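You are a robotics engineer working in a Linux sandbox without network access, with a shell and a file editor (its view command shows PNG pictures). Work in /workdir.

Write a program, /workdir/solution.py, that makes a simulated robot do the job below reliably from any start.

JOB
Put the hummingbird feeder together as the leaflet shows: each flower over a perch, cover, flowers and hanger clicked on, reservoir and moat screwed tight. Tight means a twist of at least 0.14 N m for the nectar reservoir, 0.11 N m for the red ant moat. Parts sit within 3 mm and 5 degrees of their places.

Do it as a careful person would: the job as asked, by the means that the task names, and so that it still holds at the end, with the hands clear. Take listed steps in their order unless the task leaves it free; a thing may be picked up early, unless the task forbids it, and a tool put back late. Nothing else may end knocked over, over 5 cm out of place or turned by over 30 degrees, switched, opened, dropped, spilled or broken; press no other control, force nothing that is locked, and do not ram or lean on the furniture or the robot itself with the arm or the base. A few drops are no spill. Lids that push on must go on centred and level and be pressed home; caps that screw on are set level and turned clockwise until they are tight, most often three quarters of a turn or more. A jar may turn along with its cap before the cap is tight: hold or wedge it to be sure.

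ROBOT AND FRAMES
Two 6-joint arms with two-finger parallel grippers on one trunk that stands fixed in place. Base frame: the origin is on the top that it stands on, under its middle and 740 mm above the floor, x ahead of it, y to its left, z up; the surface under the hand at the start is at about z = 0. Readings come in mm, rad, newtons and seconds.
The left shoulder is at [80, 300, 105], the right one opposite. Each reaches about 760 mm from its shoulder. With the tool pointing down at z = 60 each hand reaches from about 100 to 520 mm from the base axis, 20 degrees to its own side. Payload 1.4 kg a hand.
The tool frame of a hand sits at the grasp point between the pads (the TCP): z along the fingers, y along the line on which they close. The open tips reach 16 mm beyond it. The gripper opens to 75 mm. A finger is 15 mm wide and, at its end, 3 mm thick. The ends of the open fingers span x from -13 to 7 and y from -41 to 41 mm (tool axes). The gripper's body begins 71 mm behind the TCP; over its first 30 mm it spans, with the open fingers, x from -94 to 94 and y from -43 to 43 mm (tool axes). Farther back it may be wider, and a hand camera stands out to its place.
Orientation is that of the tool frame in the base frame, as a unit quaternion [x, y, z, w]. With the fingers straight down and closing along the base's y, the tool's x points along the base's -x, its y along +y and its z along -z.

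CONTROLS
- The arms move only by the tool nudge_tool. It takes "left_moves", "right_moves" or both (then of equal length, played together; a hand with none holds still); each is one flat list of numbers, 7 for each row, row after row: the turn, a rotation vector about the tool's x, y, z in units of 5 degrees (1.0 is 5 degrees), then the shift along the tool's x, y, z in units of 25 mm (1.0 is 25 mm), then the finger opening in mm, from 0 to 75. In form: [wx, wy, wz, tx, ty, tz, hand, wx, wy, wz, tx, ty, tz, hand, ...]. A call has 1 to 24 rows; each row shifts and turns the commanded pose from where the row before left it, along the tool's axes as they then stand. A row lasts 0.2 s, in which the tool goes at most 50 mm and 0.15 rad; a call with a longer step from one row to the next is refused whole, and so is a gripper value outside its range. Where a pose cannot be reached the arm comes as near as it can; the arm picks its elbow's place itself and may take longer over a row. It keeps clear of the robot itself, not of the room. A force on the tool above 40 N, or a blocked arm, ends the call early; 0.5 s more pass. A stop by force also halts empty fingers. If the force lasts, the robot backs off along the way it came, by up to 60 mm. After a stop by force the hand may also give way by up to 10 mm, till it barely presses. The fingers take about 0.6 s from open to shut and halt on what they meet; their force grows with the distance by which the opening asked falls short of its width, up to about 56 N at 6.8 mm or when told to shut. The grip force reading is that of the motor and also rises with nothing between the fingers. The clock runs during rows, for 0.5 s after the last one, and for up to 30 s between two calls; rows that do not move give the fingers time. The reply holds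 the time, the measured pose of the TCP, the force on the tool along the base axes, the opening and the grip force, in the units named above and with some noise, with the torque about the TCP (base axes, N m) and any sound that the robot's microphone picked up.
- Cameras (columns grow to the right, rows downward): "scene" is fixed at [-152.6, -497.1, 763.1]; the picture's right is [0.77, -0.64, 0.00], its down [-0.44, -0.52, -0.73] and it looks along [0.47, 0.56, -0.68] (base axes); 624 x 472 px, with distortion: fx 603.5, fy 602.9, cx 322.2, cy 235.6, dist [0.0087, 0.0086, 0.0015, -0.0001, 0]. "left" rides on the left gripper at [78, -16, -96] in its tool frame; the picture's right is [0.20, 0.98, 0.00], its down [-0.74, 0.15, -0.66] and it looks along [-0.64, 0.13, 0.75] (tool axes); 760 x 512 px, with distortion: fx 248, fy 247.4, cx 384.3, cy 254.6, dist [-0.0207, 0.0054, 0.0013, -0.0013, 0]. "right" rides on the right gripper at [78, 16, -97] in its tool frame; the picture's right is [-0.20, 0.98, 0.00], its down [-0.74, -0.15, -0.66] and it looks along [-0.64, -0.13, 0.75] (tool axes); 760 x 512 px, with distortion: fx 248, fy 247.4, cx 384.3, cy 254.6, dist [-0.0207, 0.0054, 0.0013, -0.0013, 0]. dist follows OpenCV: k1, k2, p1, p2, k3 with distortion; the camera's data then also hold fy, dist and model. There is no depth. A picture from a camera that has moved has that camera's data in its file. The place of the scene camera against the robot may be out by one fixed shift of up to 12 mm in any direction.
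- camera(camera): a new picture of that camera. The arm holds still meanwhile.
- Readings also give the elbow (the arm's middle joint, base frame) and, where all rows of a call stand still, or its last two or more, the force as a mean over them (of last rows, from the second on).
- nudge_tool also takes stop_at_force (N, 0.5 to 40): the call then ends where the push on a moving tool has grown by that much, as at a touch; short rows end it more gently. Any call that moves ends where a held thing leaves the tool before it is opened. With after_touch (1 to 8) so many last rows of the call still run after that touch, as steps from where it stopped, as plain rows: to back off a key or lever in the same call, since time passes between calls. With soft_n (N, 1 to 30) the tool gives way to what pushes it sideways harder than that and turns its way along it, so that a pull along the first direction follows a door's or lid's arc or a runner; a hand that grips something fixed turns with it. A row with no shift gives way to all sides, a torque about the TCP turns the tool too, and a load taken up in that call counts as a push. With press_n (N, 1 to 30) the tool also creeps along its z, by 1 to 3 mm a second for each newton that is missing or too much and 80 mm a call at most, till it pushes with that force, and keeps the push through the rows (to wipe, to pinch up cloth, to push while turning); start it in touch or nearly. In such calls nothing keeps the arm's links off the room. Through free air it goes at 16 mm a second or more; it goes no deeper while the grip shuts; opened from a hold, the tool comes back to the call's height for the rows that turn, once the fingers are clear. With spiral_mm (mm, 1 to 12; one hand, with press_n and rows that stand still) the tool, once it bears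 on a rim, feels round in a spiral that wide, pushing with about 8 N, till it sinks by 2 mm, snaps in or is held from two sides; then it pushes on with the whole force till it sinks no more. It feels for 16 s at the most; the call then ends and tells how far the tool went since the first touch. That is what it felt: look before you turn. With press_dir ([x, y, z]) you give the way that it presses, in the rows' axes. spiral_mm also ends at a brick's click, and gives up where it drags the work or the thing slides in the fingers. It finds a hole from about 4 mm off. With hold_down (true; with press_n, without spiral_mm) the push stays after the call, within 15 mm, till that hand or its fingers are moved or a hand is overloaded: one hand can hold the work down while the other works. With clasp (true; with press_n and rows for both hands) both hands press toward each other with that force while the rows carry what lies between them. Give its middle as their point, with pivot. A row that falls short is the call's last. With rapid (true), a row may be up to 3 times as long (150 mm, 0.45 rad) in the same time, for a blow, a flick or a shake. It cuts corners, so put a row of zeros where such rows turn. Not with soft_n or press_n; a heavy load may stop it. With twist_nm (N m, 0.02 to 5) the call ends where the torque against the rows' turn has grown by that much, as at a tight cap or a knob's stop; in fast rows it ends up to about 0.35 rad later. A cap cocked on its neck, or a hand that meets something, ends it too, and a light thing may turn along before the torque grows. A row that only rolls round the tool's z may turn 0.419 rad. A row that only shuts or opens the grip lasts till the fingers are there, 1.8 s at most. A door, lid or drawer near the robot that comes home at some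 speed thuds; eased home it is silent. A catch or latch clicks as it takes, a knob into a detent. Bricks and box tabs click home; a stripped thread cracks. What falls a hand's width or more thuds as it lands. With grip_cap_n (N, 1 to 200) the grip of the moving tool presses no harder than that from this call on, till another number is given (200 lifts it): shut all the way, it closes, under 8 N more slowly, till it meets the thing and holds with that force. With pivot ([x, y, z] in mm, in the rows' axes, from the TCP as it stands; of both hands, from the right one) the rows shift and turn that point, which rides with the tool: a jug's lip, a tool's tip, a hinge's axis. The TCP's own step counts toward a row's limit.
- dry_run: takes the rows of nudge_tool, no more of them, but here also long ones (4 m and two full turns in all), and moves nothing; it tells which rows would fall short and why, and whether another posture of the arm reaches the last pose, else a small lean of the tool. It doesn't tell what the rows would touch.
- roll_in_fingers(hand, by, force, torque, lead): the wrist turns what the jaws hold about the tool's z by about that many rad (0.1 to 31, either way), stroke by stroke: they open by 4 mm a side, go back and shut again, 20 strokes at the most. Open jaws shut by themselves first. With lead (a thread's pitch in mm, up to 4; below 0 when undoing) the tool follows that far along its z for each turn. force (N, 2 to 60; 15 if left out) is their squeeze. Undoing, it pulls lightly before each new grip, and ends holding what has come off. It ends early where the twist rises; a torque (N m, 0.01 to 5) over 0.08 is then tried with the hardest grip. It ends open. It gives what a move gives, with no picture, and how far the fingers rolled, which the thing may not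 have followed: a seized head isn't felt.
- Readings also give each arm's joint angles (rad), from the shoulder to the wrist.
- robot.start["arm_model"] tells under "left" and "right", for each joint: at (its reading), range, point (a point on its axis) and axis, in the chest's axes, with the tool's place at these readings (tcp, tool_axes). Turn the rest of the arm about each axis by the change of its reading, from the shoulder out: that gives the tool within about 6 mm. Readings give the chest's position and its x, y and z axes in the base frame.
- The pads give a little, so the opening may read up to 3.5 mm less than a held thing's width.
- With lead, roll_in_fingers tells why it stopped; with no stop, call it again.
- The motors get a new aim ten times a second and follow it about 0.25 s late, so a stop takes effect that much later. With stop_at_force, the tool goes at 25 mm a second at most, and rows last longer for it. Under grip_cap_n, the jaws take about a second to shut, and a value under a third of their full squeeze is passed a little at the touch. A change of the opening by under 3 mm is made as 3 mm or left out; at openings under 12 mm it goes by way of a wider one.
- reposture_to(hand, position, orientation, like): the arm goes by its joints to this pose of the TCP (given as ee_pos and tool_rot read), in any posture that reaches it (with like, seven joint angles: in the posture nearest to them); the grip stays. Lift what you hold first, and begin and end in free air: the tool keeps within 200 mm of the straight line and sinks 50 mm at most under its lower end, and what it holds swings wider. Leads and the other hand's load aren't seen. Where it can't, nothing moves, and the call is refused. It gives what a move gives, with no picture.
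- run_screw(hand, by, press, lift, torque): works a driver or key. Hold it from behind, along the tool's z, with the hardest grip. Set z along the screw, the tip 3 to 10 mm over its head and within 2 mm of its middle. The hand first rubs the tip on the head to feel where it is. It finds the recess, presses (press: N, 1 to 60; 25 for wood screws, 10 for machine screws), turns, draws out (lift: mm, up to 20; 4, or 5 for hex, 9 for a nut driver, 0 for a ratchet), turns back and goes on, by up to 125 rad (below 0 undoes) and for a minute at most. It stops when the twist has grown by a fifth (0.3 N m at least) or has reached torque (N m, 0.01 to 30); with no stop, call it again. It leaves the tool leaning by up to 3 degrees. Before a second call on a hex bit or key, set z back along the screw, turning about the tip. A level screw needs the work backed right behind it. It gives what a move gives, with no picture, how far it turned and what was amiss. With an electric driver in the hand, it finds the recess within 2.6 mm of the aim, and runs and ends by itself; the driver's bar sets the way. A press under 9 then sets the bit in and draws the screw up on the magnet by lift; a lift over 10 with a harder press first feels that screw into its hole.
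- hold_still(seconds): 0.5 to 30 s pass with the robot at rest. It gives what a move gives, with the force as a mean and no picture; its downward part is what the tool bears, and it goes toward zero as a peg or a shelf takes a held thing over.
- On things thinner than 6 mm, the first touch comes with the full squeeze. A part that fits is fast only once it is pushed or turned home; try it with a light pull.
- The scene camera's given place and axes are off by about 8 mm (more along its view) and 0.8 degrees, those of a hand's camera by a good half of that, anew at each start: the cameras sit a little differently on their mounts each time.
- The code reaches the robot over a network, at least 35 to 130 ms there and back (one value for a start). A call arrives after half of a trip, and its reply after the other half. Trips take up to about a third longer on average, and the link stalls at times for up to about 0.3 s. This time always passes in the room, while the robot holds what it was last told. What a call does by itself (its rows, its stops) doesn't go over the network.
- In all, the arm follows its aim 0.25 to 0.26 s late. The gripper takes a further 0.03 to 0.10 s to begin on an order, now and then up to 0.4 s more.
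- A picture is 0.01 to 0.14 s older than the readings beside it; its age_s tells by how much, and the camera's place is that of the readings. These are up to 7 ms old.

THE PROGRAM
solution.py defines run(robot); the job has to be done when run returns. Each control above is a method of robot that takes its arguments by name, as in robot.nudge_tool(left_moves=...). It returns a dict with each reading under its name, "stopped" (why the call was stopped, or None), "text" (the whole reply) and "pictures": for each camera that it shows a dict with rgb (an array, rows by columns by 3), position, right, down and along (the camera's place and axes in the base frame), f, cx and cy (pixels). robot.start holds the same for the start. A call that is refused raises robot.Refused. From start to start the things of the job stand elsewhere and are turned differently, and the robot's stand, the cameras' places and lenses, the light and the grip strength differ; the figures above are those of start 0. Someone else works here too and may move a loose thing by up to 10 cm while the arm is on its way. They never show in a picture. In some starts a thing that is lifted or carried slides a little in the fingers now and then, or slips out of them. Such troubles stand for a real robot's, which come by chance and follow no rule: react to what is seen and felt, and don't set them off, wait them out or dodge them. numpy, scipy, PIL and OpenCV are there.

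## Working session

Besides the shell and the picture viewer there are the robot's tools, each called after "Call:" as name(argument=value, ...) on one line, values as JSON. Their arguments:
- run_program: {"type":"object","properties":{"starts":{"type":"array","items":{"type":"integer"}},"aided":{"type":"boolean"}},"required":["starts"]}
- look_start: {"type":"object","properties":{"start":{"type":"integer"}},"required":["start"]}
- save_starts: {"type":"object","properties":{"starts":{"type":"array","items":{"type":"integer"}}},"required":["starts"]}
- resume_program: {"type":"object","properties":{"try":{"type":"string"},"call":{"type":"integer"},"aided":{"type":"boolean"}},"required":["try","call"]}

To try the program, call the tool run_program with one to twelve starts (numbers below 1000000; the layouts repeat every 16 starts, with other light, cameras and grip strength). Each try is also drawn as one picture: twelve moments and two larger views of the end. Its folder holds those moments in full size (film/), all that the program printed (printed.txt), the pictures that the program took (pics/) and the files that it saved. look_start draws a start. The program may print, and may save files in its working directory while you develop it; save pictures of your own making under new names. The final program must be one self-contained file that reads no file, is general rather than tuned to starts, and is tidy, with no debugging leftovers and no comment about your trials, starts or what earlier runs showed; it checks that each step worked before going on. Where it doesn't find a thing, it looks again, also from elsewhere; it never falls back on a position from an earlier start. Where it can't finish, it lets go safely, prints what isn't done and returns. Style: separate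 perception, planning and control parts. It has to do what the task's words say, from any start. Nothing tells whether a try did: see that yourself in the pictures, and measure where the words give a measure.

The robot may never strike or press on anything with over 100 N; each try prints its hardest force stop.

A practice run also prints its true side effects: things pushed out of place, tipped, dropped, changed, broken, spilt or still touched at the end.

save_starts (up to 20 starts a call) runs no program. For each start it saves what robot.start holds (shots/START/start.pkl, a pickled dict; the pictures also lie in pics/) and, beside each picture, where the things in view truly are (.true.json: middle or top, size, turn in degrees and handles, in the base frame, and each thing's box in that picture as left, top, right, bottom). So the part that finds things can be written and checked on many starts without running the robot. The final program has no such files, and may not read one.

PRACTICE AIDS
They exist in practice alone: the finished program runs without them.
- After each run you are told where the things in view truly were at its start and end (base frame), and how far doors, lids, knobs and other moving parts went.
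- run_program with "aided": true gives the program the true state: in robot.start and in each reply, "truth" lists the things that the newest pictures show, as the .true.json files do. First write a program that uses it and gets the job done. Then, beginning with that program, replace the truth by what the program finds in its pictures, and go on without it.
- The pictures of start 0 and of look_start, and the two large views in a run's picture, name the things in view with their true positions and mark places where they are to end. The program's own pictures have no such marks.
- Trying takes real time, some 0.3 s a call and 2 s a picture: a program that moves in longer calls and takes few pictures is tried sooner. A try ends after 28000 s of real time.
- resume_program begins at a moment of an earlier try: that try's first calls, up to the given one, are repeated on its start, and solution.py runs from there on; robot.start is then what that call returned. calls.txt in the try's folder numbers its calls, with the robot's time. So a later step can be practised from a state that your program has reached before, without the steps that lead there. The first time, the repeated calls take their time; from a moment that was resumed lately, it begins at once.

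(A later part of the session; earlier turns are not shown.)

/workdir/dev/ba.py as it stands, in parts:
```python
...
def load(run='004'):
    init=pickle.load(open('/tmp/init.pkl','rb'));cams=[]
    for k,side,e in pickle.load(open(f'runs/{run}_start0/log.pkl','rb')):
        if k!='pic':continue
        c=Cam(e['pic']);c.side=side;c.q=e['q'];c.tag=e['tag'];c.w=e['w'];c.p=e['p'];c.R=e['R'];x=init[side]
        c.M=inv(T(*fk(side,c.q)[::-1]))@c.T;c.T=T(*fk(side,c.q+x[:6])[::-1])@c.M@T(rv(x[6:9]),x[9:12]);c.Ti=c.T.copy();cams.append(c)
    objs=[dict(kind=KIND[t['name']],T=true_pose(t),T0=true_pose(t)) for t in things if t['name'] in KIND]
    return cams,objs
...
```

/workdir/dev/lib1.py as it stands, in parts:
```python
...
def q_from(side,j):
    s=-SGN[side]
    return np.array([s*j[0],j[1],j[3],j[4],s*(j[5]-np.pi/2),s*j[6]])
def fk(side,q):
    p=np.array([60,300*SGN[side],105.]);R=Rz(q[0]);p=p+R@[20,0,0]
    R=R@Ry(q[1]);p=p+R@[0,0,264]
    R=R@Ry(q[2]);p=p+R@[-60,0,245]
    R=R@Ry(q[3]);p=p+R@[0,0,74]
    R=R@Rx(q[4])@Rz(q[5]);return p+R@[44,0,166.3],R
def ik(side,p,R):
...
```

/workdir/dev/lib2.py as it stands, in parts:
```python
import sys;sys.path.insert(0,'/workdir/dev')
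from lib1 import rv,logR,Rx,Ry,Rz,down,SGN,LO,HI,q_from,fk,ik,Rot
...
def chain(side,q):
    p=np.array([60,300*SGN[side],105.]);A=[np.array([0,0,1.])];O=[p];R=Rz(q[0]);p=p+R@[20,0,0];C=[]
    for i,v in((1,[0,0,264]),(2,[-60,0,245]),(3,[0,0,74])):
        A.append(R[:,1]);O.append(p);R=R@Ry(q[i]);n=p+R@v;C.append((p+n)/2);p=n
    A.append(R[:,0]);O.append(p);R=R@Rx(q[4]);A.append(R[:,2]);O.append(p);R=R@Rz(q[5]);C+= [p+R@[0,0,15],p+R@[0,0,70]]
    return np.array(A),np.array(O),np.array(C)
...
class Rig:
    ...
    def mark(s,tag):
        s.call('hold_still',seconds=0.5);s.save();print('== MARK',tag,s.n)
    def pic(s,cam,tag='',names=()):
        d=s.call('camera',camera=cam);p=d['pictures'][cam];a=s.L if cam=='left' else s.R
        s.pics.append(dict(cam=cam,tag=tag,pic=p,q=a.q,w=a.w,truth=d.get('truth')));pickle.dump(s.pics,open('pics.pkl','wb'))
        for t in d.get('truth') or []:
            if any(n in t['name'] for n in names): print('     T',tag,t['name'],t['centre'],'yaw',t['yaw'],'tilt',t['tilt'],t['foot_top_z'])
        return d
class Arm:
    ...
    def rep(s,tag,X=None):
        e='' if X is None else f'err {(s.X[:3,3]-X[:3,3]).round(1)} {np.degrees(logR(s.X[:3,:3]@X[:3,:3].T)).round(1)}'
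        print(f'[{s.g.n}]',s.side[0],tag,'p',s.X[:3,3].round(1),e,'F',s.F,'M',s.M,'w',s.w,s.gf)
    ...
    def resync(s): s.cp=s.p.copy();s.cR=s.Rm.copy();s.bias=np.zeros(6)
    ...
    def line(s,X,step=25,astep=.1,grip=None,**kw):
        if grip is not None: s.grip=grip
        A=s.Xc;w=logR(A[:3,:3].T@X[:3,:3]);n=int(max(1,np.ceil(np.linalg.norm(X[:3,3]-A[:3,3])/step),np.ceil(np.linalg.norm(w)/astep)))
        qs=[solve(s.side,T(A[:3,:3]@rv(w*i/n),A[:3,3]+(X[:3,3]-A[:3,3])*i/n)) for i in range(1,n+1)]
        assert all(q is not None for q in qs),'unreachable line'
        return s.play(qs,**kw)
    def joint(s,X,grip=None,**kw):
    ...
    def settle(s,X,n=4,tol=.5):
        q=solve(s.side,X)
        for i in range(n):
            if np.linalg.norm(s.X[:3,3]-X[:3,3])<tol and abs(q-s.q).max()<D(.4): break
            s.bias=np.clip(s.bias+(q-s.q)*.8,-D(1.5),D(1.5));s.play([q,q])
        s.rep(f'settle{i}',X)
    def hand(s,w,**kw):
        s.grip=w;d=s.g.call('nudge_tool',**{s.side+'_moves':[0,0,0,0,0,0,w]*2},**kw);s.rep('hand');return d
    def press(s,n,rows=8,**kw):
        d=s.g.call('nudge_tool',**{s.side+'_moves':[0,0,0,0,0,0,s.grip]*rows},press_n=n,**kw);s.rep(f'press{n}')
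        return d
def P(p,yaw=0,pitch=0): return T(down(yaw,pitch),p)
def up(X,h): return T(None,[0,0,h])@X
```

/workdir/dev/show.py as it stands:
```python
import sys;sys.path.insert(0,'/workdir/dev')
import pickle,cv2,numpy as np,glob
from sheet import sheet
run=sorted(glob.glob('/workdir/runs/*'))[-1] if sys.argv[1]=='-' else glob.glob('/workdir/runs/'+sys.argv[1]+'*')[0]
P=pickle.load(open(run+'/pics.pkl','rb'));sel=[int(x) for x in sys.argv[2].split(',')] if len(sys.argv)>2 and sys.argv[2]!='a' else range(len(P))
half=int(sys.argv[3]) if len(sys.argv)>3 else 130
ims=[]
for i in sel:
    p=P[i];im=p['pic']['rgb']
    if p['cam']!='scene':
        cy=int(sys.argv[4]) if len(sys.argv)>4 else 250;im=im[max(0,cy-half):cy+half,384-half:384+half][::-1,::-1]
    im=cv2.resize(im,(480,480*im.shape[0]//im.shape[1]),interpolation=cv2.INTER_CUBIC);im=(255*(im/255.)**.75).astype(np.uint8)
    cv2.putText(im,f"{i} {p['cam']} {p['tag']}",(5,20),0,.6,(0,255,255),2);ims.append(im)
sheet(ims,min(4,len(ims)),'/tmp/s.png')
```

View /tmp/s.png

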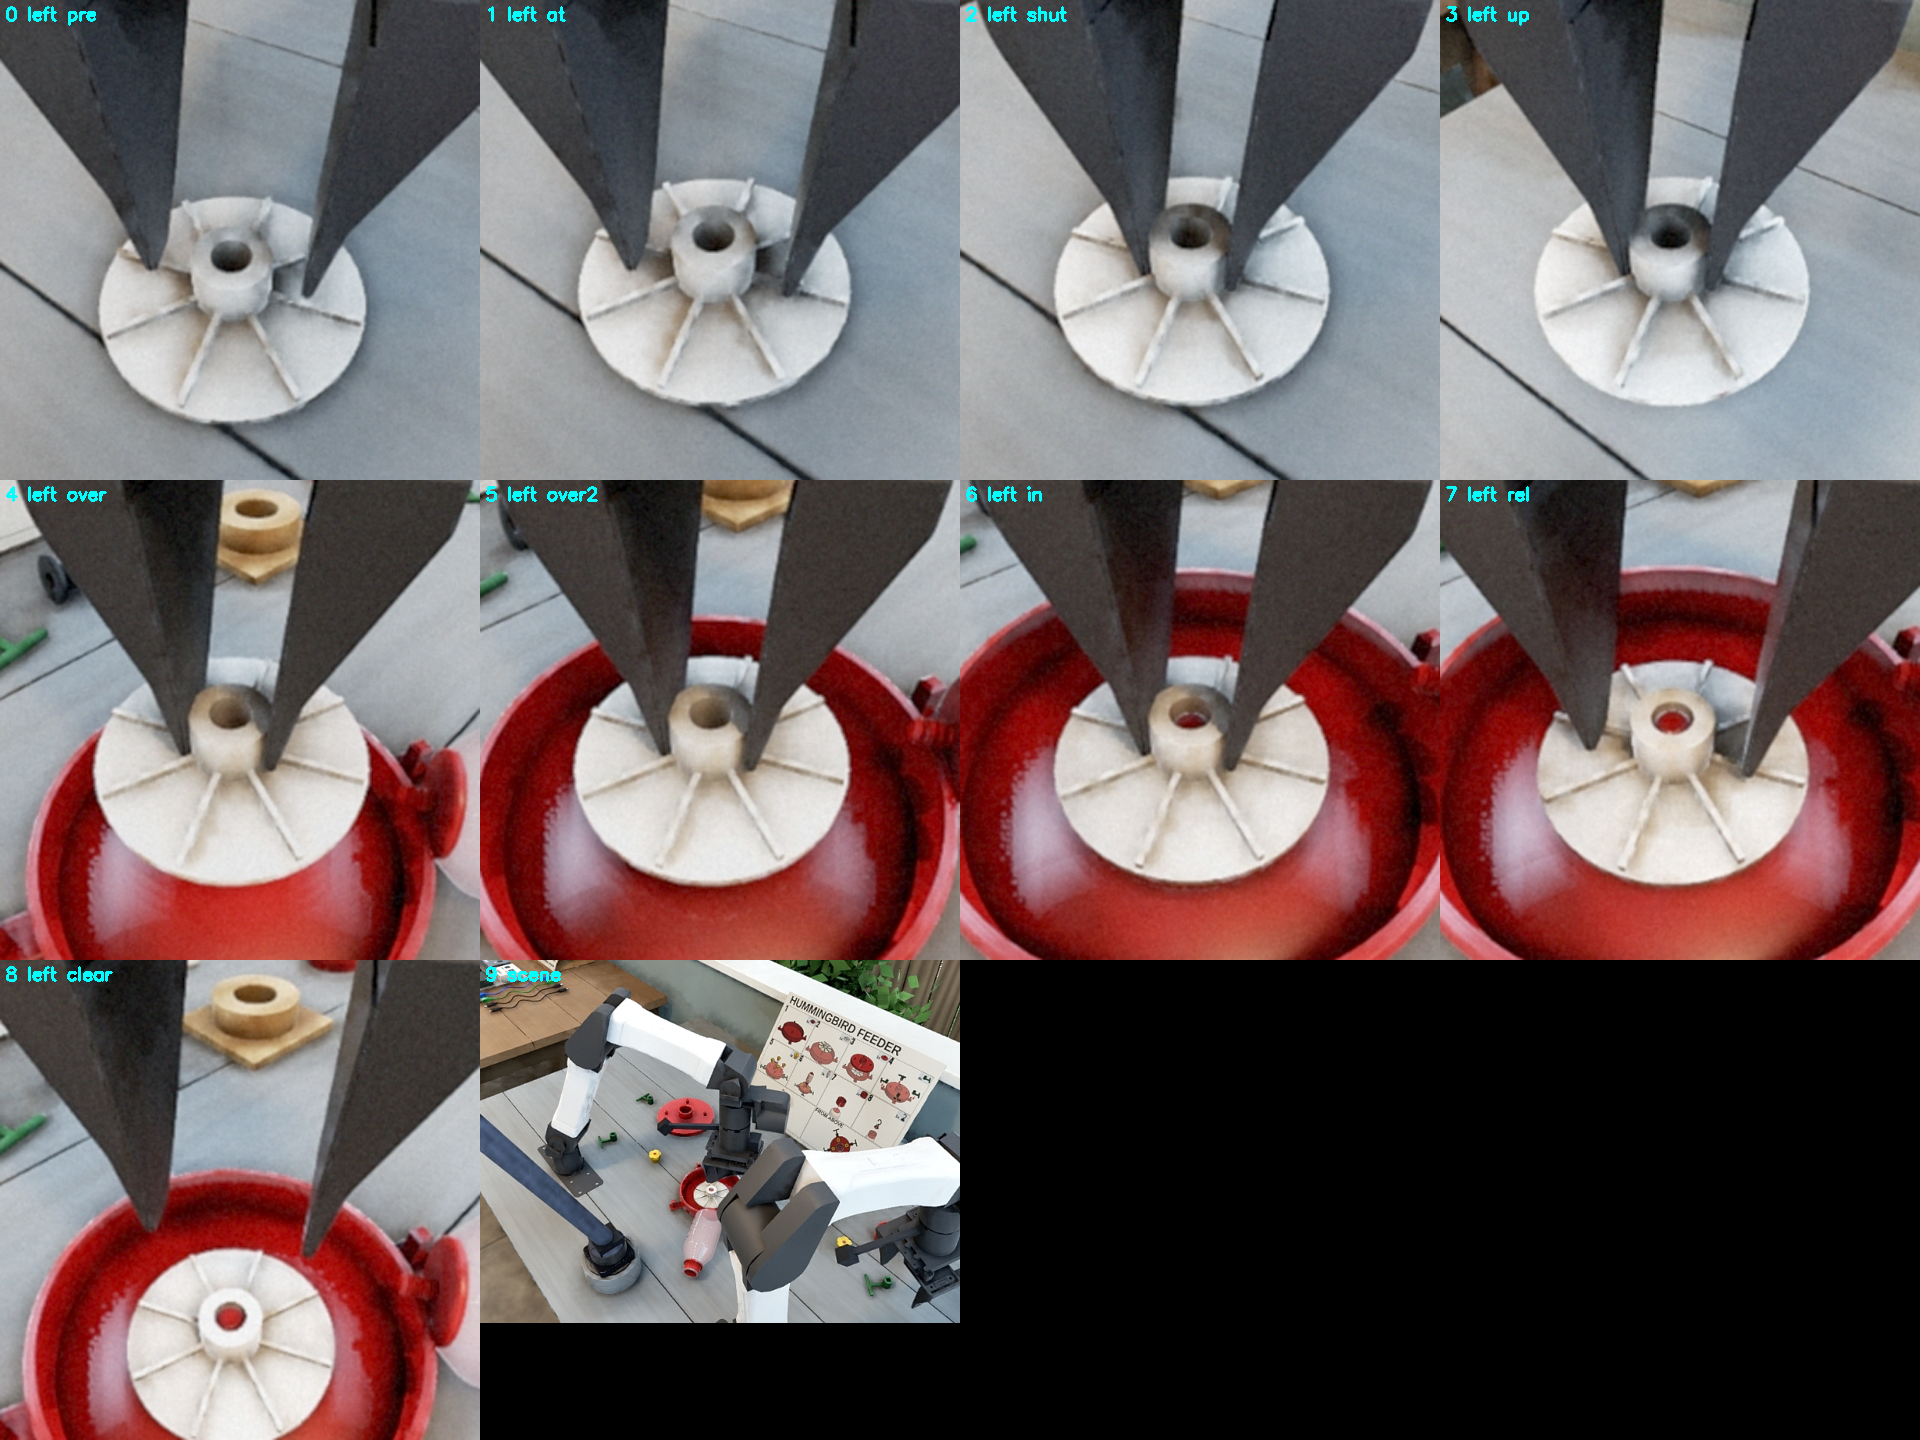

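```bash
cd /workdir; cat > solution.py <<'EOF'
import sys;sys.path.insert(0,'/workdir/dev')
from lib2 import *
def run(robot):
    g=Rig(robot,('007_start0',50));L,R=g.L,g.R
    X=P([364,266,29],-20,0)
    L.joint(up(X,60),grip=60);L.line(up(X,20));L.settle(up(X,20),2)
    L.line(X);L.settle(X,2);L.hand(0,grip_cap_n=40);g.pic('left','shut',['cover'])
    L.line(up(X,60));g.pic('left','up',['cover'])
    Y=P([250,21,29+20],-20+23-90+0,0)
    L.joint(up(Y,50));L.line(up(Y,15));L.settle(up(Y,15));g.pic('left','over',['cover','basin']);g.mark('over')
    for h in(10,6,3,0,-3,-6,-9,-12): L.line(up(Y,h));L.rep(f'h{h}',up(Y,h))
    g.pic('left','in',['cover','basin']);g.mark('in')
    for n in(10,20,30):
        L.press(n);g.pic('left','press',['cover','basin'])
    L.resync()
    L.hand(60);g.pic('left','rel',['cover','basin']);L.line(up(Y,60));g.pic('left','clear',['cover','basin']);g.pic('scene')
    g.mark('cover')
EOF
```

```text
(no output)
```

Call:
resume_program(try="007_start0", call=50, aided=true)

```text
start 0: the program ran to its end; ended at 86 s after 41 calls; force stops 0; side effects: none; picture: runs/008_start0/film.png
truly, at the start (base frame, mm): feeder basin middle [250.0, 21.0, 13.0], turned -64.0 degrees; white baffle ring middle [422.0, 457.0, 9.0], turned -120.0 degrees; green perch middle [169.0, 316.0, 10.0], turned 160.0 degrees; green perch middle [328.0, 389.0, 10.0], turned 97.0 degrees; green perch middle [349.0, -336.0, 10.0], turned 141.0 degrees; green perch middle [431.0, 35.0, 10.0], turned -166.0 degrees; feeder cover middle [364.0, 266.0, 15.0], turned -87.0 degrees; yellow flower port middle [219.0, 187.0, 11.0], turned -86.0 degrees; yellow flower port middle [216.0, -201.0, 11.0], turned -122.0 degrees; yellow flower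 port middle [419.0, 105.0, 11.0], turned -137.0 degrees; yellow flower port middle [360.0, -244.0, 11.0], turned -26.0 degrees; nectar reservoir middle [155.0, -69.0, 29.0], turned -58.0 degrees; red ant moat middle [445.0, -286.0, 20.0], turned -120.0 degrees; hanger middle [447.0, -42.0, 8.0], turned 2.0 degrees; drying block middle [410.0, -150.0, 13.0], turned -90.0 degrees; leaflet middle [614.0, 20.0, 133.0], turned -90.0 degrees
truly, at the end (base frame, mm): feeder basin middle [250.0, 21.0, 13.0], turned -64.0 degrees; white baffle ring middle [250.0, 22.0, 13.0], turned 163.0 degrees; green perch middle [169.0, 316.0, 10.0], turned 160.0 degrees; green perch middle [328.0, 389.0, 10.0], turned 97.0 degrees; green perch middle [349.0, -336.0, 10.0], turned 141.0 degrees; green perch middle [431.0, 35.0, 10.0], turned -166.0 degrees; feeder cover middle [248.0, 25.0, 41.0], turned -152.0 degrees; yellow flower port middle [219.0, 187.0, 11.0], turned -86.0 degrees; yellow flower port middle [216.0, -201.0, 11.0], turned -122.0 degrees; yellow flower port middle [419.0, 105.0, 11.0], turned -137.0 degrees; yellow flower port middle [360.0, -244.0, 11.0], turned -26.0 degrees; nectar reservoir middle [154.0, -74.0, 29.0], turned -56.0 degrees; red ant moat middle [445.0, -286.0, 20.0], turned -120.0 degrees; hanger middle [447.0, -42.0, 8.0], turned 2.0 degrees; drying block middle [410.0, -150.0, 13.0], turned -90.0 degrees; leaflet middle [614.0, 20.0, 133.0], turned -90.0 degrees
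.1] F [ 0.6 -1.7 -0.8] M [0.02 0.01 0.  ] w 37.0 33.0
     T over feeder basin [250.0, 21.0, 13.0] yaw -64.0 tilt 0 [0.0, 26.0]
     T over feeder cover [250.0, 22.0, 50.0] yaw -154.0 tilt 0 [34.0, 65.0]
== MARK over 69
[70] l h10 p [249.3  22.4  59.7] err [-0.7  1.4  0.7] [ 0.2  0.1 -0. ] F [ 1.9 -1.   3.2] M [-0.17  0.1   0.03] w 37.0 33.2
[71] l h6 p [248.1  24.   55.8] err [-1.9  3.   0.8] [ 0.4  0.4 -0.2] F [-0.1 -0.4  2. ] M [-0.09  0.13 -0.05] w 36.7 32.2
[72] l h3 p [248.1  24.   54.6] err [-1.9  3.   2.6] [ 0.3  0.4 -0.2] F [ 0.3 -1.3  6.8] M [0.06 0.13 0.01] w 36.7 31.8
[73] l h0 p [248.4  23.7  53.9] err [-1.6  2.7  4.9] [ 0.2  0.2 -0.4] F [ 0.8 -2.6 12.5] M [-0.03  0.22 -0.04] w 36.7 32.2
[74] l h-3 p [248.1  23.7  53.1] err [-1.9  2.7  7.1] [ 0.2  0.2 -0.5] F [ 1.9 -2.4 17.5] M [-0.07  0.3  -0.04] w 36.7 31.5
[75] l h-6 p [248.5  24.   52.4] err [-1.5  3.   9.4] [ 0.   0.1 -0.7] F [ 1.3 -3.6 22.1] M [-0.09  0.29 -0.08] w 36.7 31.4
[76] l h-9 p [247.7  25.1  51. ] err [-2.3  4.1 11. ] [ 0.2  0.3 -0.6] F [ 0.9 -2.2 24.4] M [-0.14  0.29 -0.07] w 36.7 31.4
[77] l h-12 p [247.2  25.2  50.2] err [-2.8  4.2 13.2] [ 0.3  0.4 -0.6] F [ 0.1 -1.6 26.5] M [-0.31  0.28 -0.03] w 36.7 31.3
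     T in feeder basin [250.0, 21.0, 13.0] yaw -64.0 tilt 0 [0.0, 26.0]
     T in feeder cover [248.0, 25.0, 41.0] yaw -151.0 tilt 6 [15.0, 66.0]
== MARK in 79
[80] l press10 p [248.9  24.   53.1]  F [ 0.2 -1.1 10.4] M [-0.12  0.18 -0.04] w 36.7 31.6
     T press feeder basin [250.0, 21.0, 13.0] yaw -64.0 tilt 0 [0.0, 26.0]
     T press feeder cover [248.0, 25.0, 41.0] yaw -151.0 tilt 6 [15.0, 66.0]
[82] l press20 p [248.8  24.1  52.5]  F [ 0.2 -2.  20.6] M [-0.09  0.36 -0.11] w 36.7 31.3
     T press feeder basin [250.0, 21.0, 13.0] yaw -64.0 tilt 0 [0.0, 26.0]
     T press feeder cover [248.0, 25.0, 41.0] yaw -151.0 tilt 6 [15.0, 66.0]
[84] l press30 p [247.9  25.7  49.4]  F [ 0.6 -0.7 28.6] M [-0.32  0.36 -0.06] w 36.7 31.5
     T press feeder basin [250.0, 21.0, 13.0] yaw -64.0 tilt 0 [0.0, 26.0]
     T press feeder cover [248.0, 25.0, 41.0] yaw -151.0 tilt 6 [15.0, 66.0]
[86] l hand p [255.4  25.8  49.8]  F [ 2.9  1.4 29.4] M [-0.38  0.68  0.03] w 59.1 0.0
     T rel feeder basin [250.0, 21.0, 13.0] yaw -64.0 tilt 0 [0.0, 26.0]
     T rel feeder cover [248.0, 25.0, 41.0] yaw -152.0 tilt 6 [15.0, 66.0]
     T clear feeder basin [250.0, 21.0, 13.0] yaw -64.0 tilt 0 [0.0, 26.0]
     T clear feeder cover [248.0, 25.0, 41.0] yaw -152.0 tilt 7 [15.0, 66.0]
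== MARK cover 91
```

```bash
cd /workdir; cat $(ls -d runs/* | tail -1)/printed.txt; python3 dev/show.py - 0,2,3,4,6,7,8,9 200 250
```

```text
[54] l settle1 p [364.9 265.5  47. ] err [ 0.9 -0.5 -2. ] [-0.1 -0.2  0. ] F [ 1.6 -0.5  1. ] M [0.03 0.03 0.03] w 60.5 0.0
[57] l settle1 p [364.7 264.9  27.4] err [ 0.7 -1.1 -1.6] [-0.1 -0.1 -0.2] F [-2.3  1.3 -0.7] M [-0.05 -0.06  0.06] w 60.5 0.1
[58] l hand p [365.3 264.7  27.8]  F [ 1.3 -0.5  1.5] M [ 0.08 -0.16  0.  ] w 37.0 33.1
     T shut feeder cover [364.0, 266.0, 15.0] yaw -87.0 tilt 0 [0.0, 29.0]
     T up feeder cover [366.0, 265.0, 72.0] yaw -87.0 tilt 0 [57.0, 86.0]
[67] l settle3 p [250.3  20.7  63.4] err [ 0.3 -0.3 -0.6] [-0.1 -0.1  0.1] F [ 0.6 -1.7 -0.8] M [0.02 0.01 0.  ] w 37.0 33.0
     T over feeder basin [250.0, 21.0, 13.0] yaw -64.0 tilt 0 [0.0, 26.0]
     T over feeder cover [250.0, 22.0, 50.0] yaw -154.0 tilt 0 [34.0, 65.0]
== MARK over 69
[70] l h10 p [249.3  22.4  59.7] err [-0.7  1.4  0.7] [ 0.2  0.1 -0. ] F [ 1.9 -1.   3.2] M [-0.17  0.1   0.03] w 37.0 33.2
[71] l h6 p [248.1  24.   55.8] err [-1.9  3.   0.8] [ 0.4  0.4 -0.2] F [-0.1 -0.4  2. ] M [-0.09  0.13 -0.05] w 36.7 32.2
[72] l h3 p [248.1  24.   54.6] err [-1.9  3.   2.6] [ 0.3  0.4 -0.2] F [ 0.3 -1.3  6.8] M [0.06 0.13 0.01] w 36.7 31.8
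[73] l h0 p [248.4  23.7  53.9] err [-1.6  2.7  4.9] [ 0.2  0.2 -0.4] F [ 0.8 -2.6 12.5] M [-0.03  0.22 -0.04] w 36.7 32.2
[74] l h-3 p [248.1  23.7  53.1] err [-1.9  2.7  7.1] [ 0.2  0.2 -0.5] F [ 1.9 -2.4 17.5] M [-0.07  0.3  -0.04] w 36.7 31.5
[75] l h-6 p [248.5  24.   52.4] err [-1.5  3.   9.4] [ 0.   0.1 -0.7] F [ 1.3 -3.6 22.1] M [-0.09  0.29 -0.08] w 36.7 31.4
[76] l h-9 p [247.7  25.1  51. ] err [-2.3  4.1 11. ] [ 0.2  0.3 -0.6] F [ 0.9 -2.2 24.4] M [-0.14  0.29 -0.07] w 36.7 31.4
[77] l h-12 p [247.2  25.2  50.2] err [-2.8  4.2 13.2] [ 0.3  0.4 -0.6] F [ 0.1 -1.6 26.5] M [-0.31  0.28 -0.03] w 36.7 31.3
     T in feeder basin [250.0, 21.0, 13.0] yaw -64.0 tilt 0 [0.0, 26.0]
     T in feeder cover [248.0, 25.0, 41.0] yaw -151.0 tilt 6 [15.0, 66.0]
== MARK in 79
[80] l press10 p [248.9  24.   53.1]  F [ 0.2 -1.1 10.4] M [-0.12  0.18 -0.04] w 36.7 31.6
     T press feeder basin [250.0, 21.0, 13.0] yaw -64.0 tilt 0 [0.0, 26.0]
     T press feeder cover [248.0, 25.0, 41.0] yaw -151.0 tilt 6 [15.0, 66.0]
[82] l press20 p [248.8  24.1  52.5]  F [ 0.2 -2.  20.6] M [-0.09  0.36 -0.11] w 36.7 31.3
     T press feeder basin [250.0, 21.0, 13.0] yaw -64.0 tilt 0 [0.0, 26.0]
     T press feeder cover [248.0, 25.0, 41.0] yaw -151.0 tilt 6 [15.0, 66.0]
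[84] l press30 p [247.9  25.7  49.4]  F [ 0.6 -0.7 28.6] M [-0.32  0.36 -0.06] w 36.7 31.5
     T press feeder basin [250.0, 21.0, 13.0] yaw -64.0 tilt 0 [0.0, 26.0]
     T press feeder cover [248.0, 25.0, 41.0] yaw -151.0 tilt 6 [15.0, 66.0]
[86] l hand p [255.4  25.8  49.8]  F [ 2.9  1.4 29.4] M [-0.38  0.68  0.03] w 59.1 0.0
     T rel feeder basin [250.0, 21.0, 13.0] yaw -64.0 tilt 0 [0.0, 26.0]
     T rel feeder cover [248.0, 25.0, 41.0] yaw -152.0 tilt 6 [15.0, 66.0]
     T clear feeder basin [250.0, 21.0, 13.0] yaw -64.0 tilt 0 [0.0, 26.0]
     T clear feeder cover [248.0, 25.0, 41.0] yaw -152.0 tilt 7 [15.0, 66.0]
== MARK cover 91
```

View /tmp/s.png

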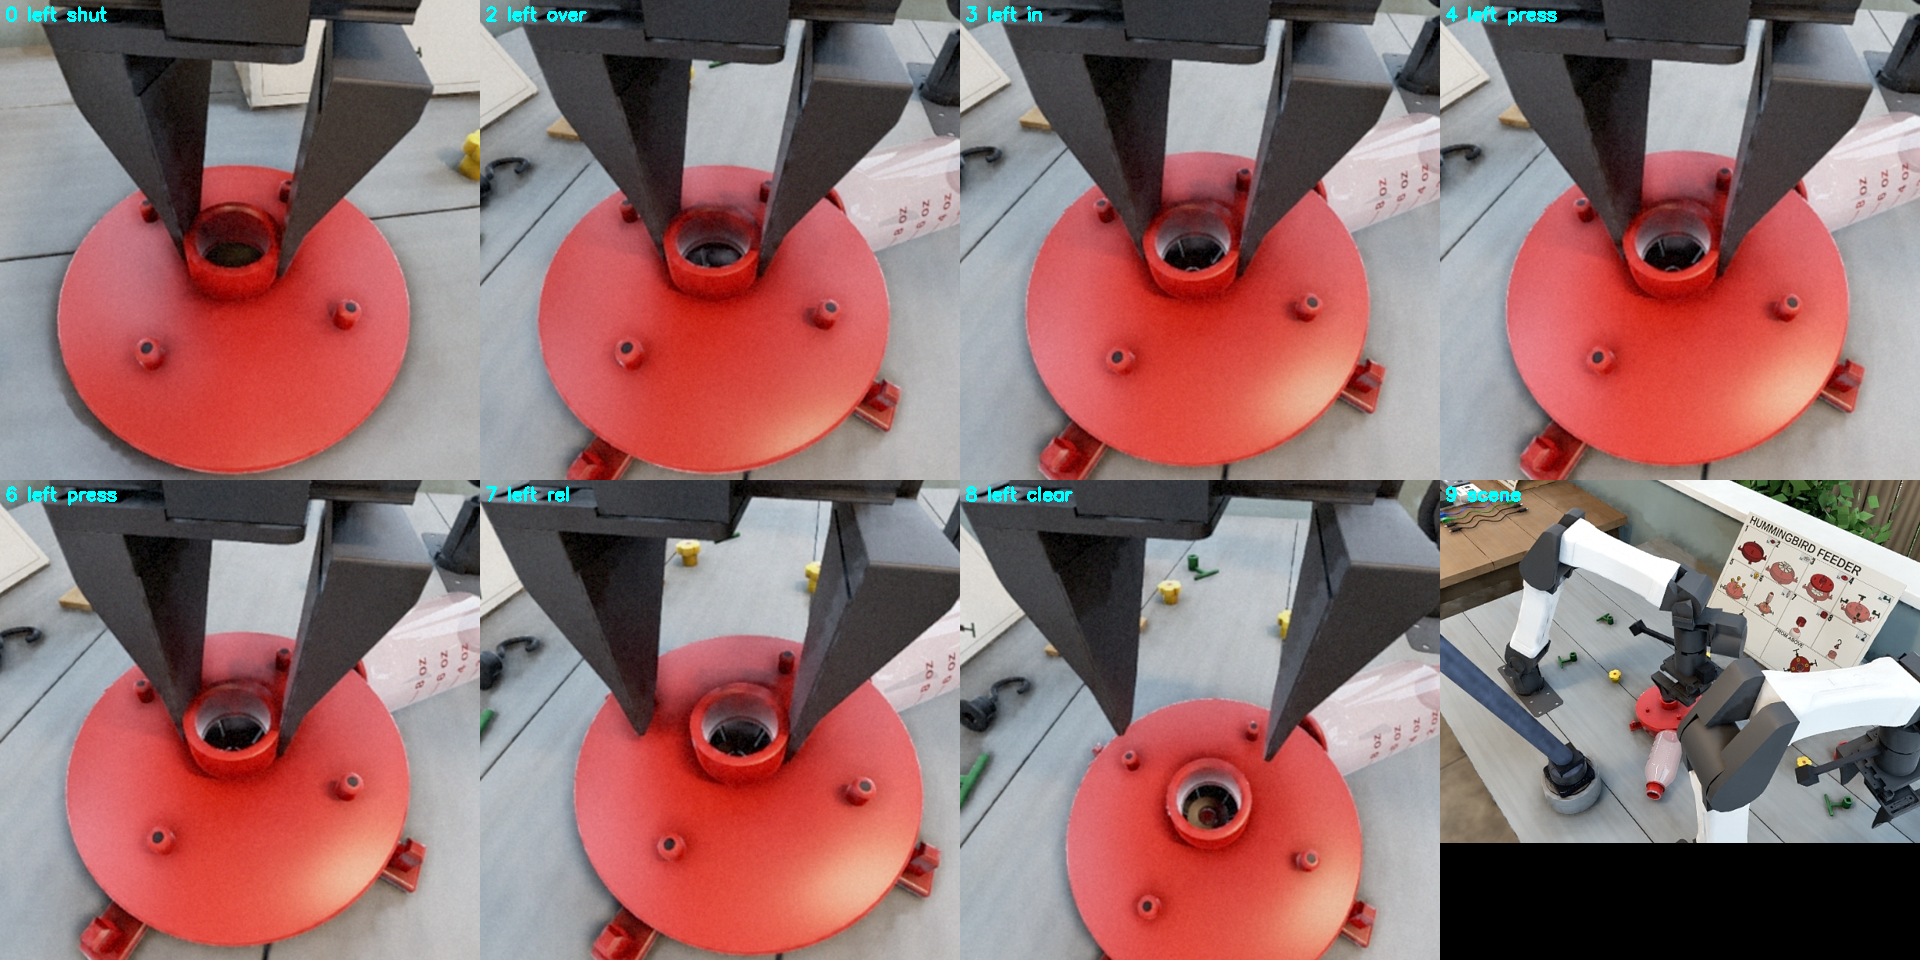

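```bash
cd /workdir; cat > solution.py <<'EOF'
import sys;sys.path.insert(0,'/workdir/dev')
from lib2 import *
def run(robot):
    g=Rig(robot);L,R=g.L,g.R
    R.joint(P([300,-380,130],-20,10))
    X=P([250,21,23],-55,0)
    L.joint(up(X,60),grip=30);L.line(up(X,20));L.settle(up(X,20),2);L.line(X);L.settle(X,2);L.hand(0,grip_cap_n=40);g.pic('left','shut',['basin'])
    L.line(P([262,45,24],-55));g.pic('left','drag',['basin','reser']);L.line(P([260,60,50],-55));g.pic('left','up',['basin']);L.line(P([250,75,35],-55));X=P([250,75,21],-55);L.line(X);L.rep('down',X);L.hand(30)
    L.line(up(X,60));d=g.pic('left','clear',['basin']);b=[t for t in d['truth'] if 'basin' in t['name']][0];bx,by=b['centre'][:2];byaw=b['yaw']
    X=P([422,457,21],23,0)
    L.joint(up(X,60),grip=40);L.line(up(X,15));L.settle(up(X,15),2);L.line(X);L.hand(0,grip_cap_n=20)
    L.line(up(X,60));Y=P([bx,by,25],-55,0)
    L.joint(up(Y,55));L.line(up(Y,20));L.settle(up(Y,20));L.line(up(Y,-3),step=5);L.hand(40);L.line(up(Y,60));g.pic('left','clear',['baffle','basin'])
    X=P([364,266,31],-20,0)
    L.joint(up(X,60),grip=60);L.line(up(X,20));L.settle(up(X,20),2)
    L.line(X);L.settle(X,2);L.hand(0,grip_cap_n=200)
    L.line(up(X,60))
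    Y=P([bx,by,31+20],-20+(byaw+87)-90+0,0)
    L.joint(up(Y,50));L.line(up(Y,15));L.settle(up(Y,15));g.pic('left','over',['cover','basin']);g.mark('over')
    for h in(10,6,3,0,-3,-6,-9,-12,-15): L.line(up(Y,h));L.rep(f'h{h}',up(Y,h))
    g.pic('left','in',['cover','basin']);L.line(up(Y,0));g.mark('in')
    L.line(up(Y,12));g.pic('left','pull',['cover','basin']);L.line(up(Y,-3))
    L.hand(60);g.pic('left','rel',['cover','basin']);L.line(up(Y,60));g.pic('left','clear',['cover','basin']);g.pic('scene')
    g.mark('cover')
EOF
```

```text
(no output)
```

Call:
run_program(starts=[0], aided=true)

```text
start 0: the program ran to its end; ended at 77 s after 74 calls; force stops 0; side effects: none; picture: runs/009_start0/film.png
truly, at the start (base frame, mm): feeder basin middle [250.0, 21.0, 13.0], turned -64.0 degrees; white baffle ring middle [422.0, 457.0, 9.0], turned -120.0 degrees; green perch middle [169.0, 316.0, 10.0], turned 160.0 degrees; green perch middle [328.0, 389.0, 10.0], turned 97.0 degrees; green perch middle [349.0, -336.0, 10.0], turned 141.0 degrees; green perch middle [431.0, 35.0, 10.0], turned -166.0 degrees; feeder cover middle [364.0, 266.0, 15.0], turned -87.0 degrees; yellow flower port middle [219.0, 187.0, 11.0], turned -86.0 degrees; yellow flower port middle [216.0, -201.0, 11.0], turned -122.0 degrees; yellow flower port middle [419.0, 105.0, 11.0], turned -137.0 degrees; yellow flower port middle [360.0, -244.0, 11.0], turned -26.0 degrees; nectar reservoir middle [155.0, -69.0, 29.0], turned -58.0 degrees; red ant moat middle [445.0, -286.0, 20.0], turned -120.0 degrees; hanger middle [447.0, -42.0, 8.0], turned 2.0 degrees; drying block middle [410.0, -150.0, 13.0], turned -90.0 degrees; leaflet middle [614.0, 20.0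, 133.0], turned -90.0 degrees
truly, at the end (base frame, mm): feeder basin middle [247.0, 74.0, 13.0], turned -63.0 degrees; white baffle ring middle [247.0, 73.0, 13.0], turned 169.0 degrees; green perch middle [169.0, 316.0, 10.0], turned 160.0 degrees; green perch middle [328.0, 389.0, 10.0], turned 97.0 degrees; green perch middle [349.0, -336.0, 10.0], turned 141.0 degrees; green perch middle [431.0, 35.0, 10.0], turned -166.0 degrees; feeder cover middle [244.0, 79.0, 37.0], turned -151.0 degrees; yellow flower port middle [219.0, 187.0, 11.0], turned -86.0 degrees; yellow flower port middle [216.0, -201.0, 11.0], turned -122.0 degrees; yellow flower port middle [419.0, 105.0, 11.0], turned -137.0 degrees; yellow flower port middle [360.0, -244.0, 11.0], turned -26.0 degrees; nectar reservoir middle [155.0, -68.0, 29.0], turned -54.0 degrees; red ant moat middle [445.0, -286.0, 20.0], turned -120.0 degrees; hanger middle [447.0, -42.0, 8.0], turned 2.0 degrees; drying block middle [410.0, -150.0, 13.0], turned -90.0 degrees; leaflet middle [614.0, 20.0, 133.0], turned -90.0 degrees
47.0, 73.0, 13.0] yaw 169.0 tilt 0 [4.0, 22.0]
[40] l settle1 p [366.8 265.6  49.8] err [ 2.8 -0.4 -1.2] [-0.2 -0.5  0. ] F [-2.9 -0.4 -0.9] M [ 0.01 -0.04  0.03] w 59.9 0.3
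[43] l settle1 p [367.  264.9  30. ] err [ 3.  -1.1 -1. ] [ 0.  -0.6 -0.4] F [-0.4  1.  -1.7] M [-0.07 -0.01 -0.05] w 59.9 0.0
[44] l hand p [367.  264.9  30. ]  F [-0.3  0.3 -0.7] M [-0.01  0.01  0.  ] w 36.4 55.6
[51] l settle3 p [247.7  73.7  65.9] err [ 0.7 -0.3 -0.1] [-0.  -0.1 -0.1] F [-1.1  1.3 -2.1] M [ 0.   -0.01 -0.02] w 36.4 55.5
     T over feeder basin [247.0, 74.0, 13.0] yaw -63.0 tilt 0 [0.0, 26.0]
     T over feeder cover [248.0, 76.0, 50.0] yaw -153.0 tilt 0 [35.0, 65.0]
== MARK over 53
[54] l h10 p [246.4  75.9  63. ] err [-0.6  1.9  2. ] [ 0.4  0.2 -0.1] F [ 0.2 -1.2  0. ] M [0.05 0.02 0.01] w 36.4 55.7
[55] l h6 p [246.1  75.7  59.4] err [-0.9  1.7  2.4] [ 0.2  0.1 -0.1] F [0.  0.2 0.1] M [ 0.06  0.01 -0.02] w 36.4 55.6
[56] l h3 p [246.3  76.   56.5] err [-0.7  2.   2.5] [ 0.3  0.2 -0.1] F [-0.2  0.8  0. ] M [0.05 0.01 0.01] w 36.4 55.2
[57] l h0 p [246.2  75.7  54.2] err [-0.8  1.7  3.2] [ 0.2  0.1 -0.1] F [ 0.5 -1.1  4. ] M [-0.23 -0.15 -0.09] w 36.4 55.5
[58] l h-3 p [246.8  74.   51.5] err [-0.2  0.   3.5] [-0.1 -0.2 -0.3] F [ 0.7 -0.7  1.7] M [ 0.   -0.03  0.  ] w 36.4 55.3
[59] l h-6 p [246.6  74.2  50.9] err [-0.4  0.2  5.9] [-0.2 -0.2 -0.3] F [ 1.7 -3.7 10.9] M [-0.09  0.05  0.01] w 36.4 55.3
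[60] l h-9 p [247.2  74.4  50.2] err [0.2 0.4 8.2] [-0.4 -0.4 -0.1] F [ 2.3 -4.5 19.6] M [ 0.07  0.34 -0.06] w 36.4 55.7
[61] l h-12 p [246.   76.3  48.2] err [-1.   2.3  9.2] [-0.  -0.2 -0.1] F [ 1.7 -4.6 23.6] M [-0.09  0.25  0.05] w 36.4 55.1
[62] l h-15 p [246.   76.4  47.3] err [-1.   2.4 11.3] [-0.2 -0.3 -0.3] F [ 2.3 -5.5 28.9] M [ 0.05  0.53 -0.02] w 36.4 55.8
     T in feeder basin [247.0, 74.0, 13.0] yaw -63.0 tilt 0 [0.0, 26.0]
     T in feeder cover [246.0, 77.0, 36.0] yaw -152.0 tilt 2 [18.0, 54.0]
== MARK in 65
     T pull feeder basin [247.0, 74.0, 13.0] yaw -63.0 tilt 0 [0.0, 26.0]
     T pull feeder cover [247.0, 76.0, 46.0] yaw -152.0 tilt 1 [30.0, 63.0]
[69] l hand p [244.9  77.1  50.9]  F [-0.4 -0.7  0.3] M [ 0.03  0.03 -0.01] w 60.5 0.1
     T rel feeder basin [247.0, 74.0, 13.0] yaw -63.0 tilt 0 [0.0, 26.0]
     T rel feeder cover [244.0, 79.0, 37.0] yaw -151.0 tilt 3 [18.0, 56.0]
     T clear feeder basin [247.0, 74.0, 13.0] yaw -63.0 tilt 0 [0.0, 26.0]
     T clear feeder cover [244.0, 79.0, 37.0] yaw -151.0 tilt 3 [18.0, 56.0]
== MARK cover 74
```

```bash
cd /workdir; head -22 $(ls -d runs/* | tail -1)/printed.txt
```

```text
[5] l settle1 p [251.2  20.2  42.5] err [ 1.2 -0.8 -0.5] [-0.2 -0.3  0.1] F [ 0.5 -0.7  0.7] M [-0.01  0.02 -0.02] w 30.2 0.0
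[8] l settle1 p [249.6  19.9  21.6] err [-0.4 -1.1 -1.4] [-0.1 -0.2  0. ] F [ 1.2 -0.1  0.2] M [-0.03 -0.01  0.03] w 30.2 0.1
[9] l hand p [250.2  21.5  21.1]  F [ 3.8 -4.5  2.7] M [0.17 0.13 0.  ] w 9.2 37.0
     T shut feeder basin [250.0, 21.0, 13.0] yaw -64.0 tilt 0 [0.0, 26.0]
     T drag feeder basin [260.0, 41.0, 13.0] yaw -63.0 tilt 0 [0.0, 26.0]
     T drag nectar reservoir [155.0, -68.0, 29.0] yaw -54.0 tilt 90 [-5.0, 62.0]
     T up feeder basin [260.0, 54.0, 33.0] yaw -63.0 tilt 0 [20.0, 46.0]
[16] l down p [248.5  74.5  20.3] err [-1.5 -0.5 -0.7] [-0.   0.1  0.7] F [ 1.2 -3.6  8.9] M [ 0.08  0.04 -0.01] w 9.2 36.8
[17] l hand p [248.8  73.8  19. ]  F [ 0.2 -0.4  2.5] M [0.01 0.   0.01] w 30.2 0.1
     T clear feeder basin [247.0, 74.0, 13.0] yaw -63.0 tilt 0 [0.0, 26.0]
[23] l settle1 p [424.7 457.5  33.4] err [ 2.7  0.5 -2.6] [ 0.1 -0.5 -0.1] F [-2.2 -1.  -1.2] M [-0.01 -0.04 -0.02] w 40.3 0.1
[25] l hand p [424.2 458.4  21.1]  F [-0.1 -0.6  1.8] M [-0.04 -0.11 -0.03] w 20.2 16.5
[32] l settle3 p [247.7  73.8  44. ] err [ 0.7 -0.2 -1. ] [-0.1  0.   0. ] F [-0.7  1.3 -0.4] M [-0.04 -0.04  0.02] w 20.2 15.8
[34] l hand p [241.2  81.6  31.9]  F [ 0.  -1.2 27. ] M [-0.29 -0.25  0.01] w 38.9 0.2
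     T clear feeder basin [247.0, 74.0, 13.0] yaw -63.0 tilt 0 [0.0, 26.0]
     T clear white baffle ring [247.0, 73.0, 13.0] yaw 169.0 tilt 0 [4.0, 22.0]
[40] l settle1 p [366.8 265.6  49.8] err [ 2.8 -0.4 -1.2] [-0.2 -0.5  0. ] F [-2.9 -0.4 -0.9] M [ 0.01 -0.04  0.03] w 59.9 0.3
[43] l settle1 p [367.  264.9  30. ] err [ 3.  -1.1 -1. ] [ 0.  -0.6 -0.4] F [-0.4  1.  -1.7] M [-0.07 -0.01 -0.05] w 59.9 0.0
[44] l hand p [367.  264.9  30. ]  F [-0.3  0.3 -0.7] M [-0.01  0.01  0.  ] w 36.4 55.6
[51] l settle3 p [247.7  73.7  65.9] err [ 0.7 -0.3 -0.1] [-0.  -0.1 -0.1] F [-1.1  1.3 -2.1] M [ 0.   -0.01 -0.02] w 36.4 55.5
     T over feeder basin [247.0, 74.0, 13.0] yaw -63.0 tilt 0 [0.0, 26.0]
     T over feeder cover [248.0, 76.0, 50.0] yaw -153.0 tilt 0 [35.0, 65.0]
```

```bash
cd /workdir; export OMP_NUM_THREADS=1; cat > /tmp/k.py <<'EOF'
import sys;sys.path.insert(0,'/workdir/dev')
from lib2 import *
L=pickle.load(open('runs/006_start0/log.pkl','rb'))
for k,side,e in L[-24:]:
    d=e['d'];q=q_from(side,d[side+'_joint angles']);qc=ik(side,e['cp'],e['cR']);A,O,C=chain(side,q);p=fk(side,q)[0]
    J=np.c_[np.cross(A,p-O)/1000,A];w=np.r_[d[side+'_wrist_force'],d[side+'_wrist_torque']]
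    print(np.degrees(q-qc).round(2),(J@w).round(2),w[:3],((J@w)/(q-qc+1e-9)).round(0))
EOF
python3 /tmp/k.py
```

```text
[ 0.3   0.14 -0.04 -1.04 -0.5  -0.1 ] [ 0.01  0.29  0.82  0.49 -0.04 -0.02] [-1.9  0.8 -0.8] [    2.   122. -1110.   -27.     4.    13.]
[ 0.19 -0.04  0.3  -0.13  0.01  0.07] [ 0.15  0.24  0.27  0.02 -0.1   0.02] [ 0.1  0.6 -1. ] [  45. -387.   51.   -7. -501.   14.]
[ 0.16 -0.41  0.43 -1.61 -0.43 -0.31] [ 0.02  0.18  0.49  0.23 -0.06 -0.01] [-1.2  0.6 -0.7] [  7. -25.  65.  -8.   7.   2.]
[ 0.02  0.14 -0.21  1.48  0.3   0.07] [ 0.12 -0.11 -0.94 -0.75 -0.01 -0.02] [ 3.  -1.  -0.1] [457. -44. 250. -29.  -1. -21.]
[-0.33 -0.38  0.59 -0.3  -0.1   0.07] [-0.19  0.23  0.71  0.42  0.12 -0.02] [-2.   0.1 -0.7] [ 33. -35.  70. -79. -68. -14.]
[ 0.34  0.48 -0.16  0.96  0.79  0.54] [-0.11 -0.27 -0.63 -0.24  0.11 -0.02] [ 0.9 -0.9  1.3] [-18. -33. 224. -14.   8.  -2.]
[ 0.07 -0.15  0.3  -1.1  -0.1   0.07] [ 0.05  0.3   0.66  0.27 -0.05  0.02] [-1.2  0.8 -1.2] [  39. -113.  125.  -14.   30.   13.]
[ 0.3  -0.15  0.07  0.27  0.13  0.18] [-0.03  0.3   1.16  0.74 -0.04  0.04] [-3.   1.4 -0.8] [  -6. -113.  920.  155.  -18.   13.]
[ 0.05 -0.81  0.61 -1.32 -0.54 -0.19] [-0.1   0.23  0.72  0.35  0.01  0.02] [-2.   0.6 -1. ] [-120.  -17.   68.  -15.   -1.   -6.]
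[ 0.07 -0.04 -0.1   1.71  0.18  0.18] [-0.14  0.03 -0.48 -0.45  0.1  -0.01] [ 1.5 -1.3 -0.4] [-110.  -44.  276.  -15.   32.   -3.]
[ 0.07 -0.15  0.07  0.16  0.01  0.07] [ 0.08 -0.38 -0.58 -0.11 -0.06 -0.  ] [ 0.9 -0.1  1.7] [  62.  144. -461.  -40. -315.   -1.]
[ 0.59 -0.48 -0.05  1.53  0.01  0.18] [ 0.03 -0.26 -0.47 -0.13  0.01 -0.04] [ 0.8 -0.4  1.1] [  3.  30. 505.  -5.  25. -14.]
[ 0.3  -0.24  0.13  0.47  0.01  0.07] [-0.03 -0.04 -0.04  0.08  0.08 -0.05] [-0.1 -0.3  0.5] [ -6.  11. -17.  10. 408. -45.]
[ 0.3  -0.11 -0.3   0.67  0.01  0.07] [ 0.25 -0.23 -0.06  0.19 -0.22  0.07] [0.  1.3 1.3] [   48.   117.    10.    16. -1100.    62.]
[ 0.19 -0.4  -0.05  0.7   0.01  0.07] [ 0.06 -0.22 -0.13  0.15 -0.02  0.  ] [-0.1  0.3  1.3] [ 19.  32. 160.  12. -86.   1.]
[ 0.07 -0.52  0.05  0.78  0.01  0.07] [ 0.14 -0.09 -0.41 -0.26 -0.05 -0.01] [ 1.3 -0.1  0.1] [ 109.   10. -508.  -19. -237.  -12.]
[ 0.19 -0.42 -0.08  0.81  0.01  0.07] [ 0.01 -0.18 -0.03  0.22  0.   -0.01] [-0.4  0.2  1.3] [ 4. 25. 18. 15. 21. -6.]
[ 0.07 -0.5  -0.43  1.13  0.01  0.07] [ 0.19 -2.5  -2.78 -0.04 -0.09  0.01] [ 2.4 -0.3 11. ] [ 147.  285.  367.   -2. -449.   11.]
[ 0.19 -0.77 -0.61  1.74  0.01  0.07] [ 0.14 -4.91 -4.95  0.44  0.06  0.02] [ 2.7 -0.6 22.5] [ 43. 367. 468.  14. 284.  14.]
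[ 0.3  -1.09 -0.6   2.35  0.01  0.07] [ 0.   -5.97 -6.41  0.18  0.25 -0.02] [ 4.3 -2.  26.9] [   1.  312.  613.    4. 1243.  -14.]
[ 0.07 -1.03 -0.99  3.01  0.01  0.07] [ 0.19 -6.25 -6.34  0.51  0.09 -0.01] [ 3.7 -1.  28.6] [147. 348. 368.  10. 461. -10.]
[ 0.07 -1.26 -1.25  3.74  0.01  0.07] [ 0.23 -7.74 -7.83  0.69  0.1  -0.01] [ 4.6 -1.2 35.6] [184. 352. 358.  11. 466.  -5.]
[ 0.07 -2.3  -2.02  4.52  0.01  0.07] [-0.2  -3.9  -3.84  0.35  0.26 -0.03] [ 1.2 -1.5 17.7] [-161.   97.  109.    4. 1280.  -28.]
[ 0.19  0.56  0.67 -0.57  0.01  0.07] [-0.11  0.18  0.49  0.26  0.1  -0.02] [-1.3  0.1 -0.4] [-33.  18.  42. -26. 491. -13.]
```

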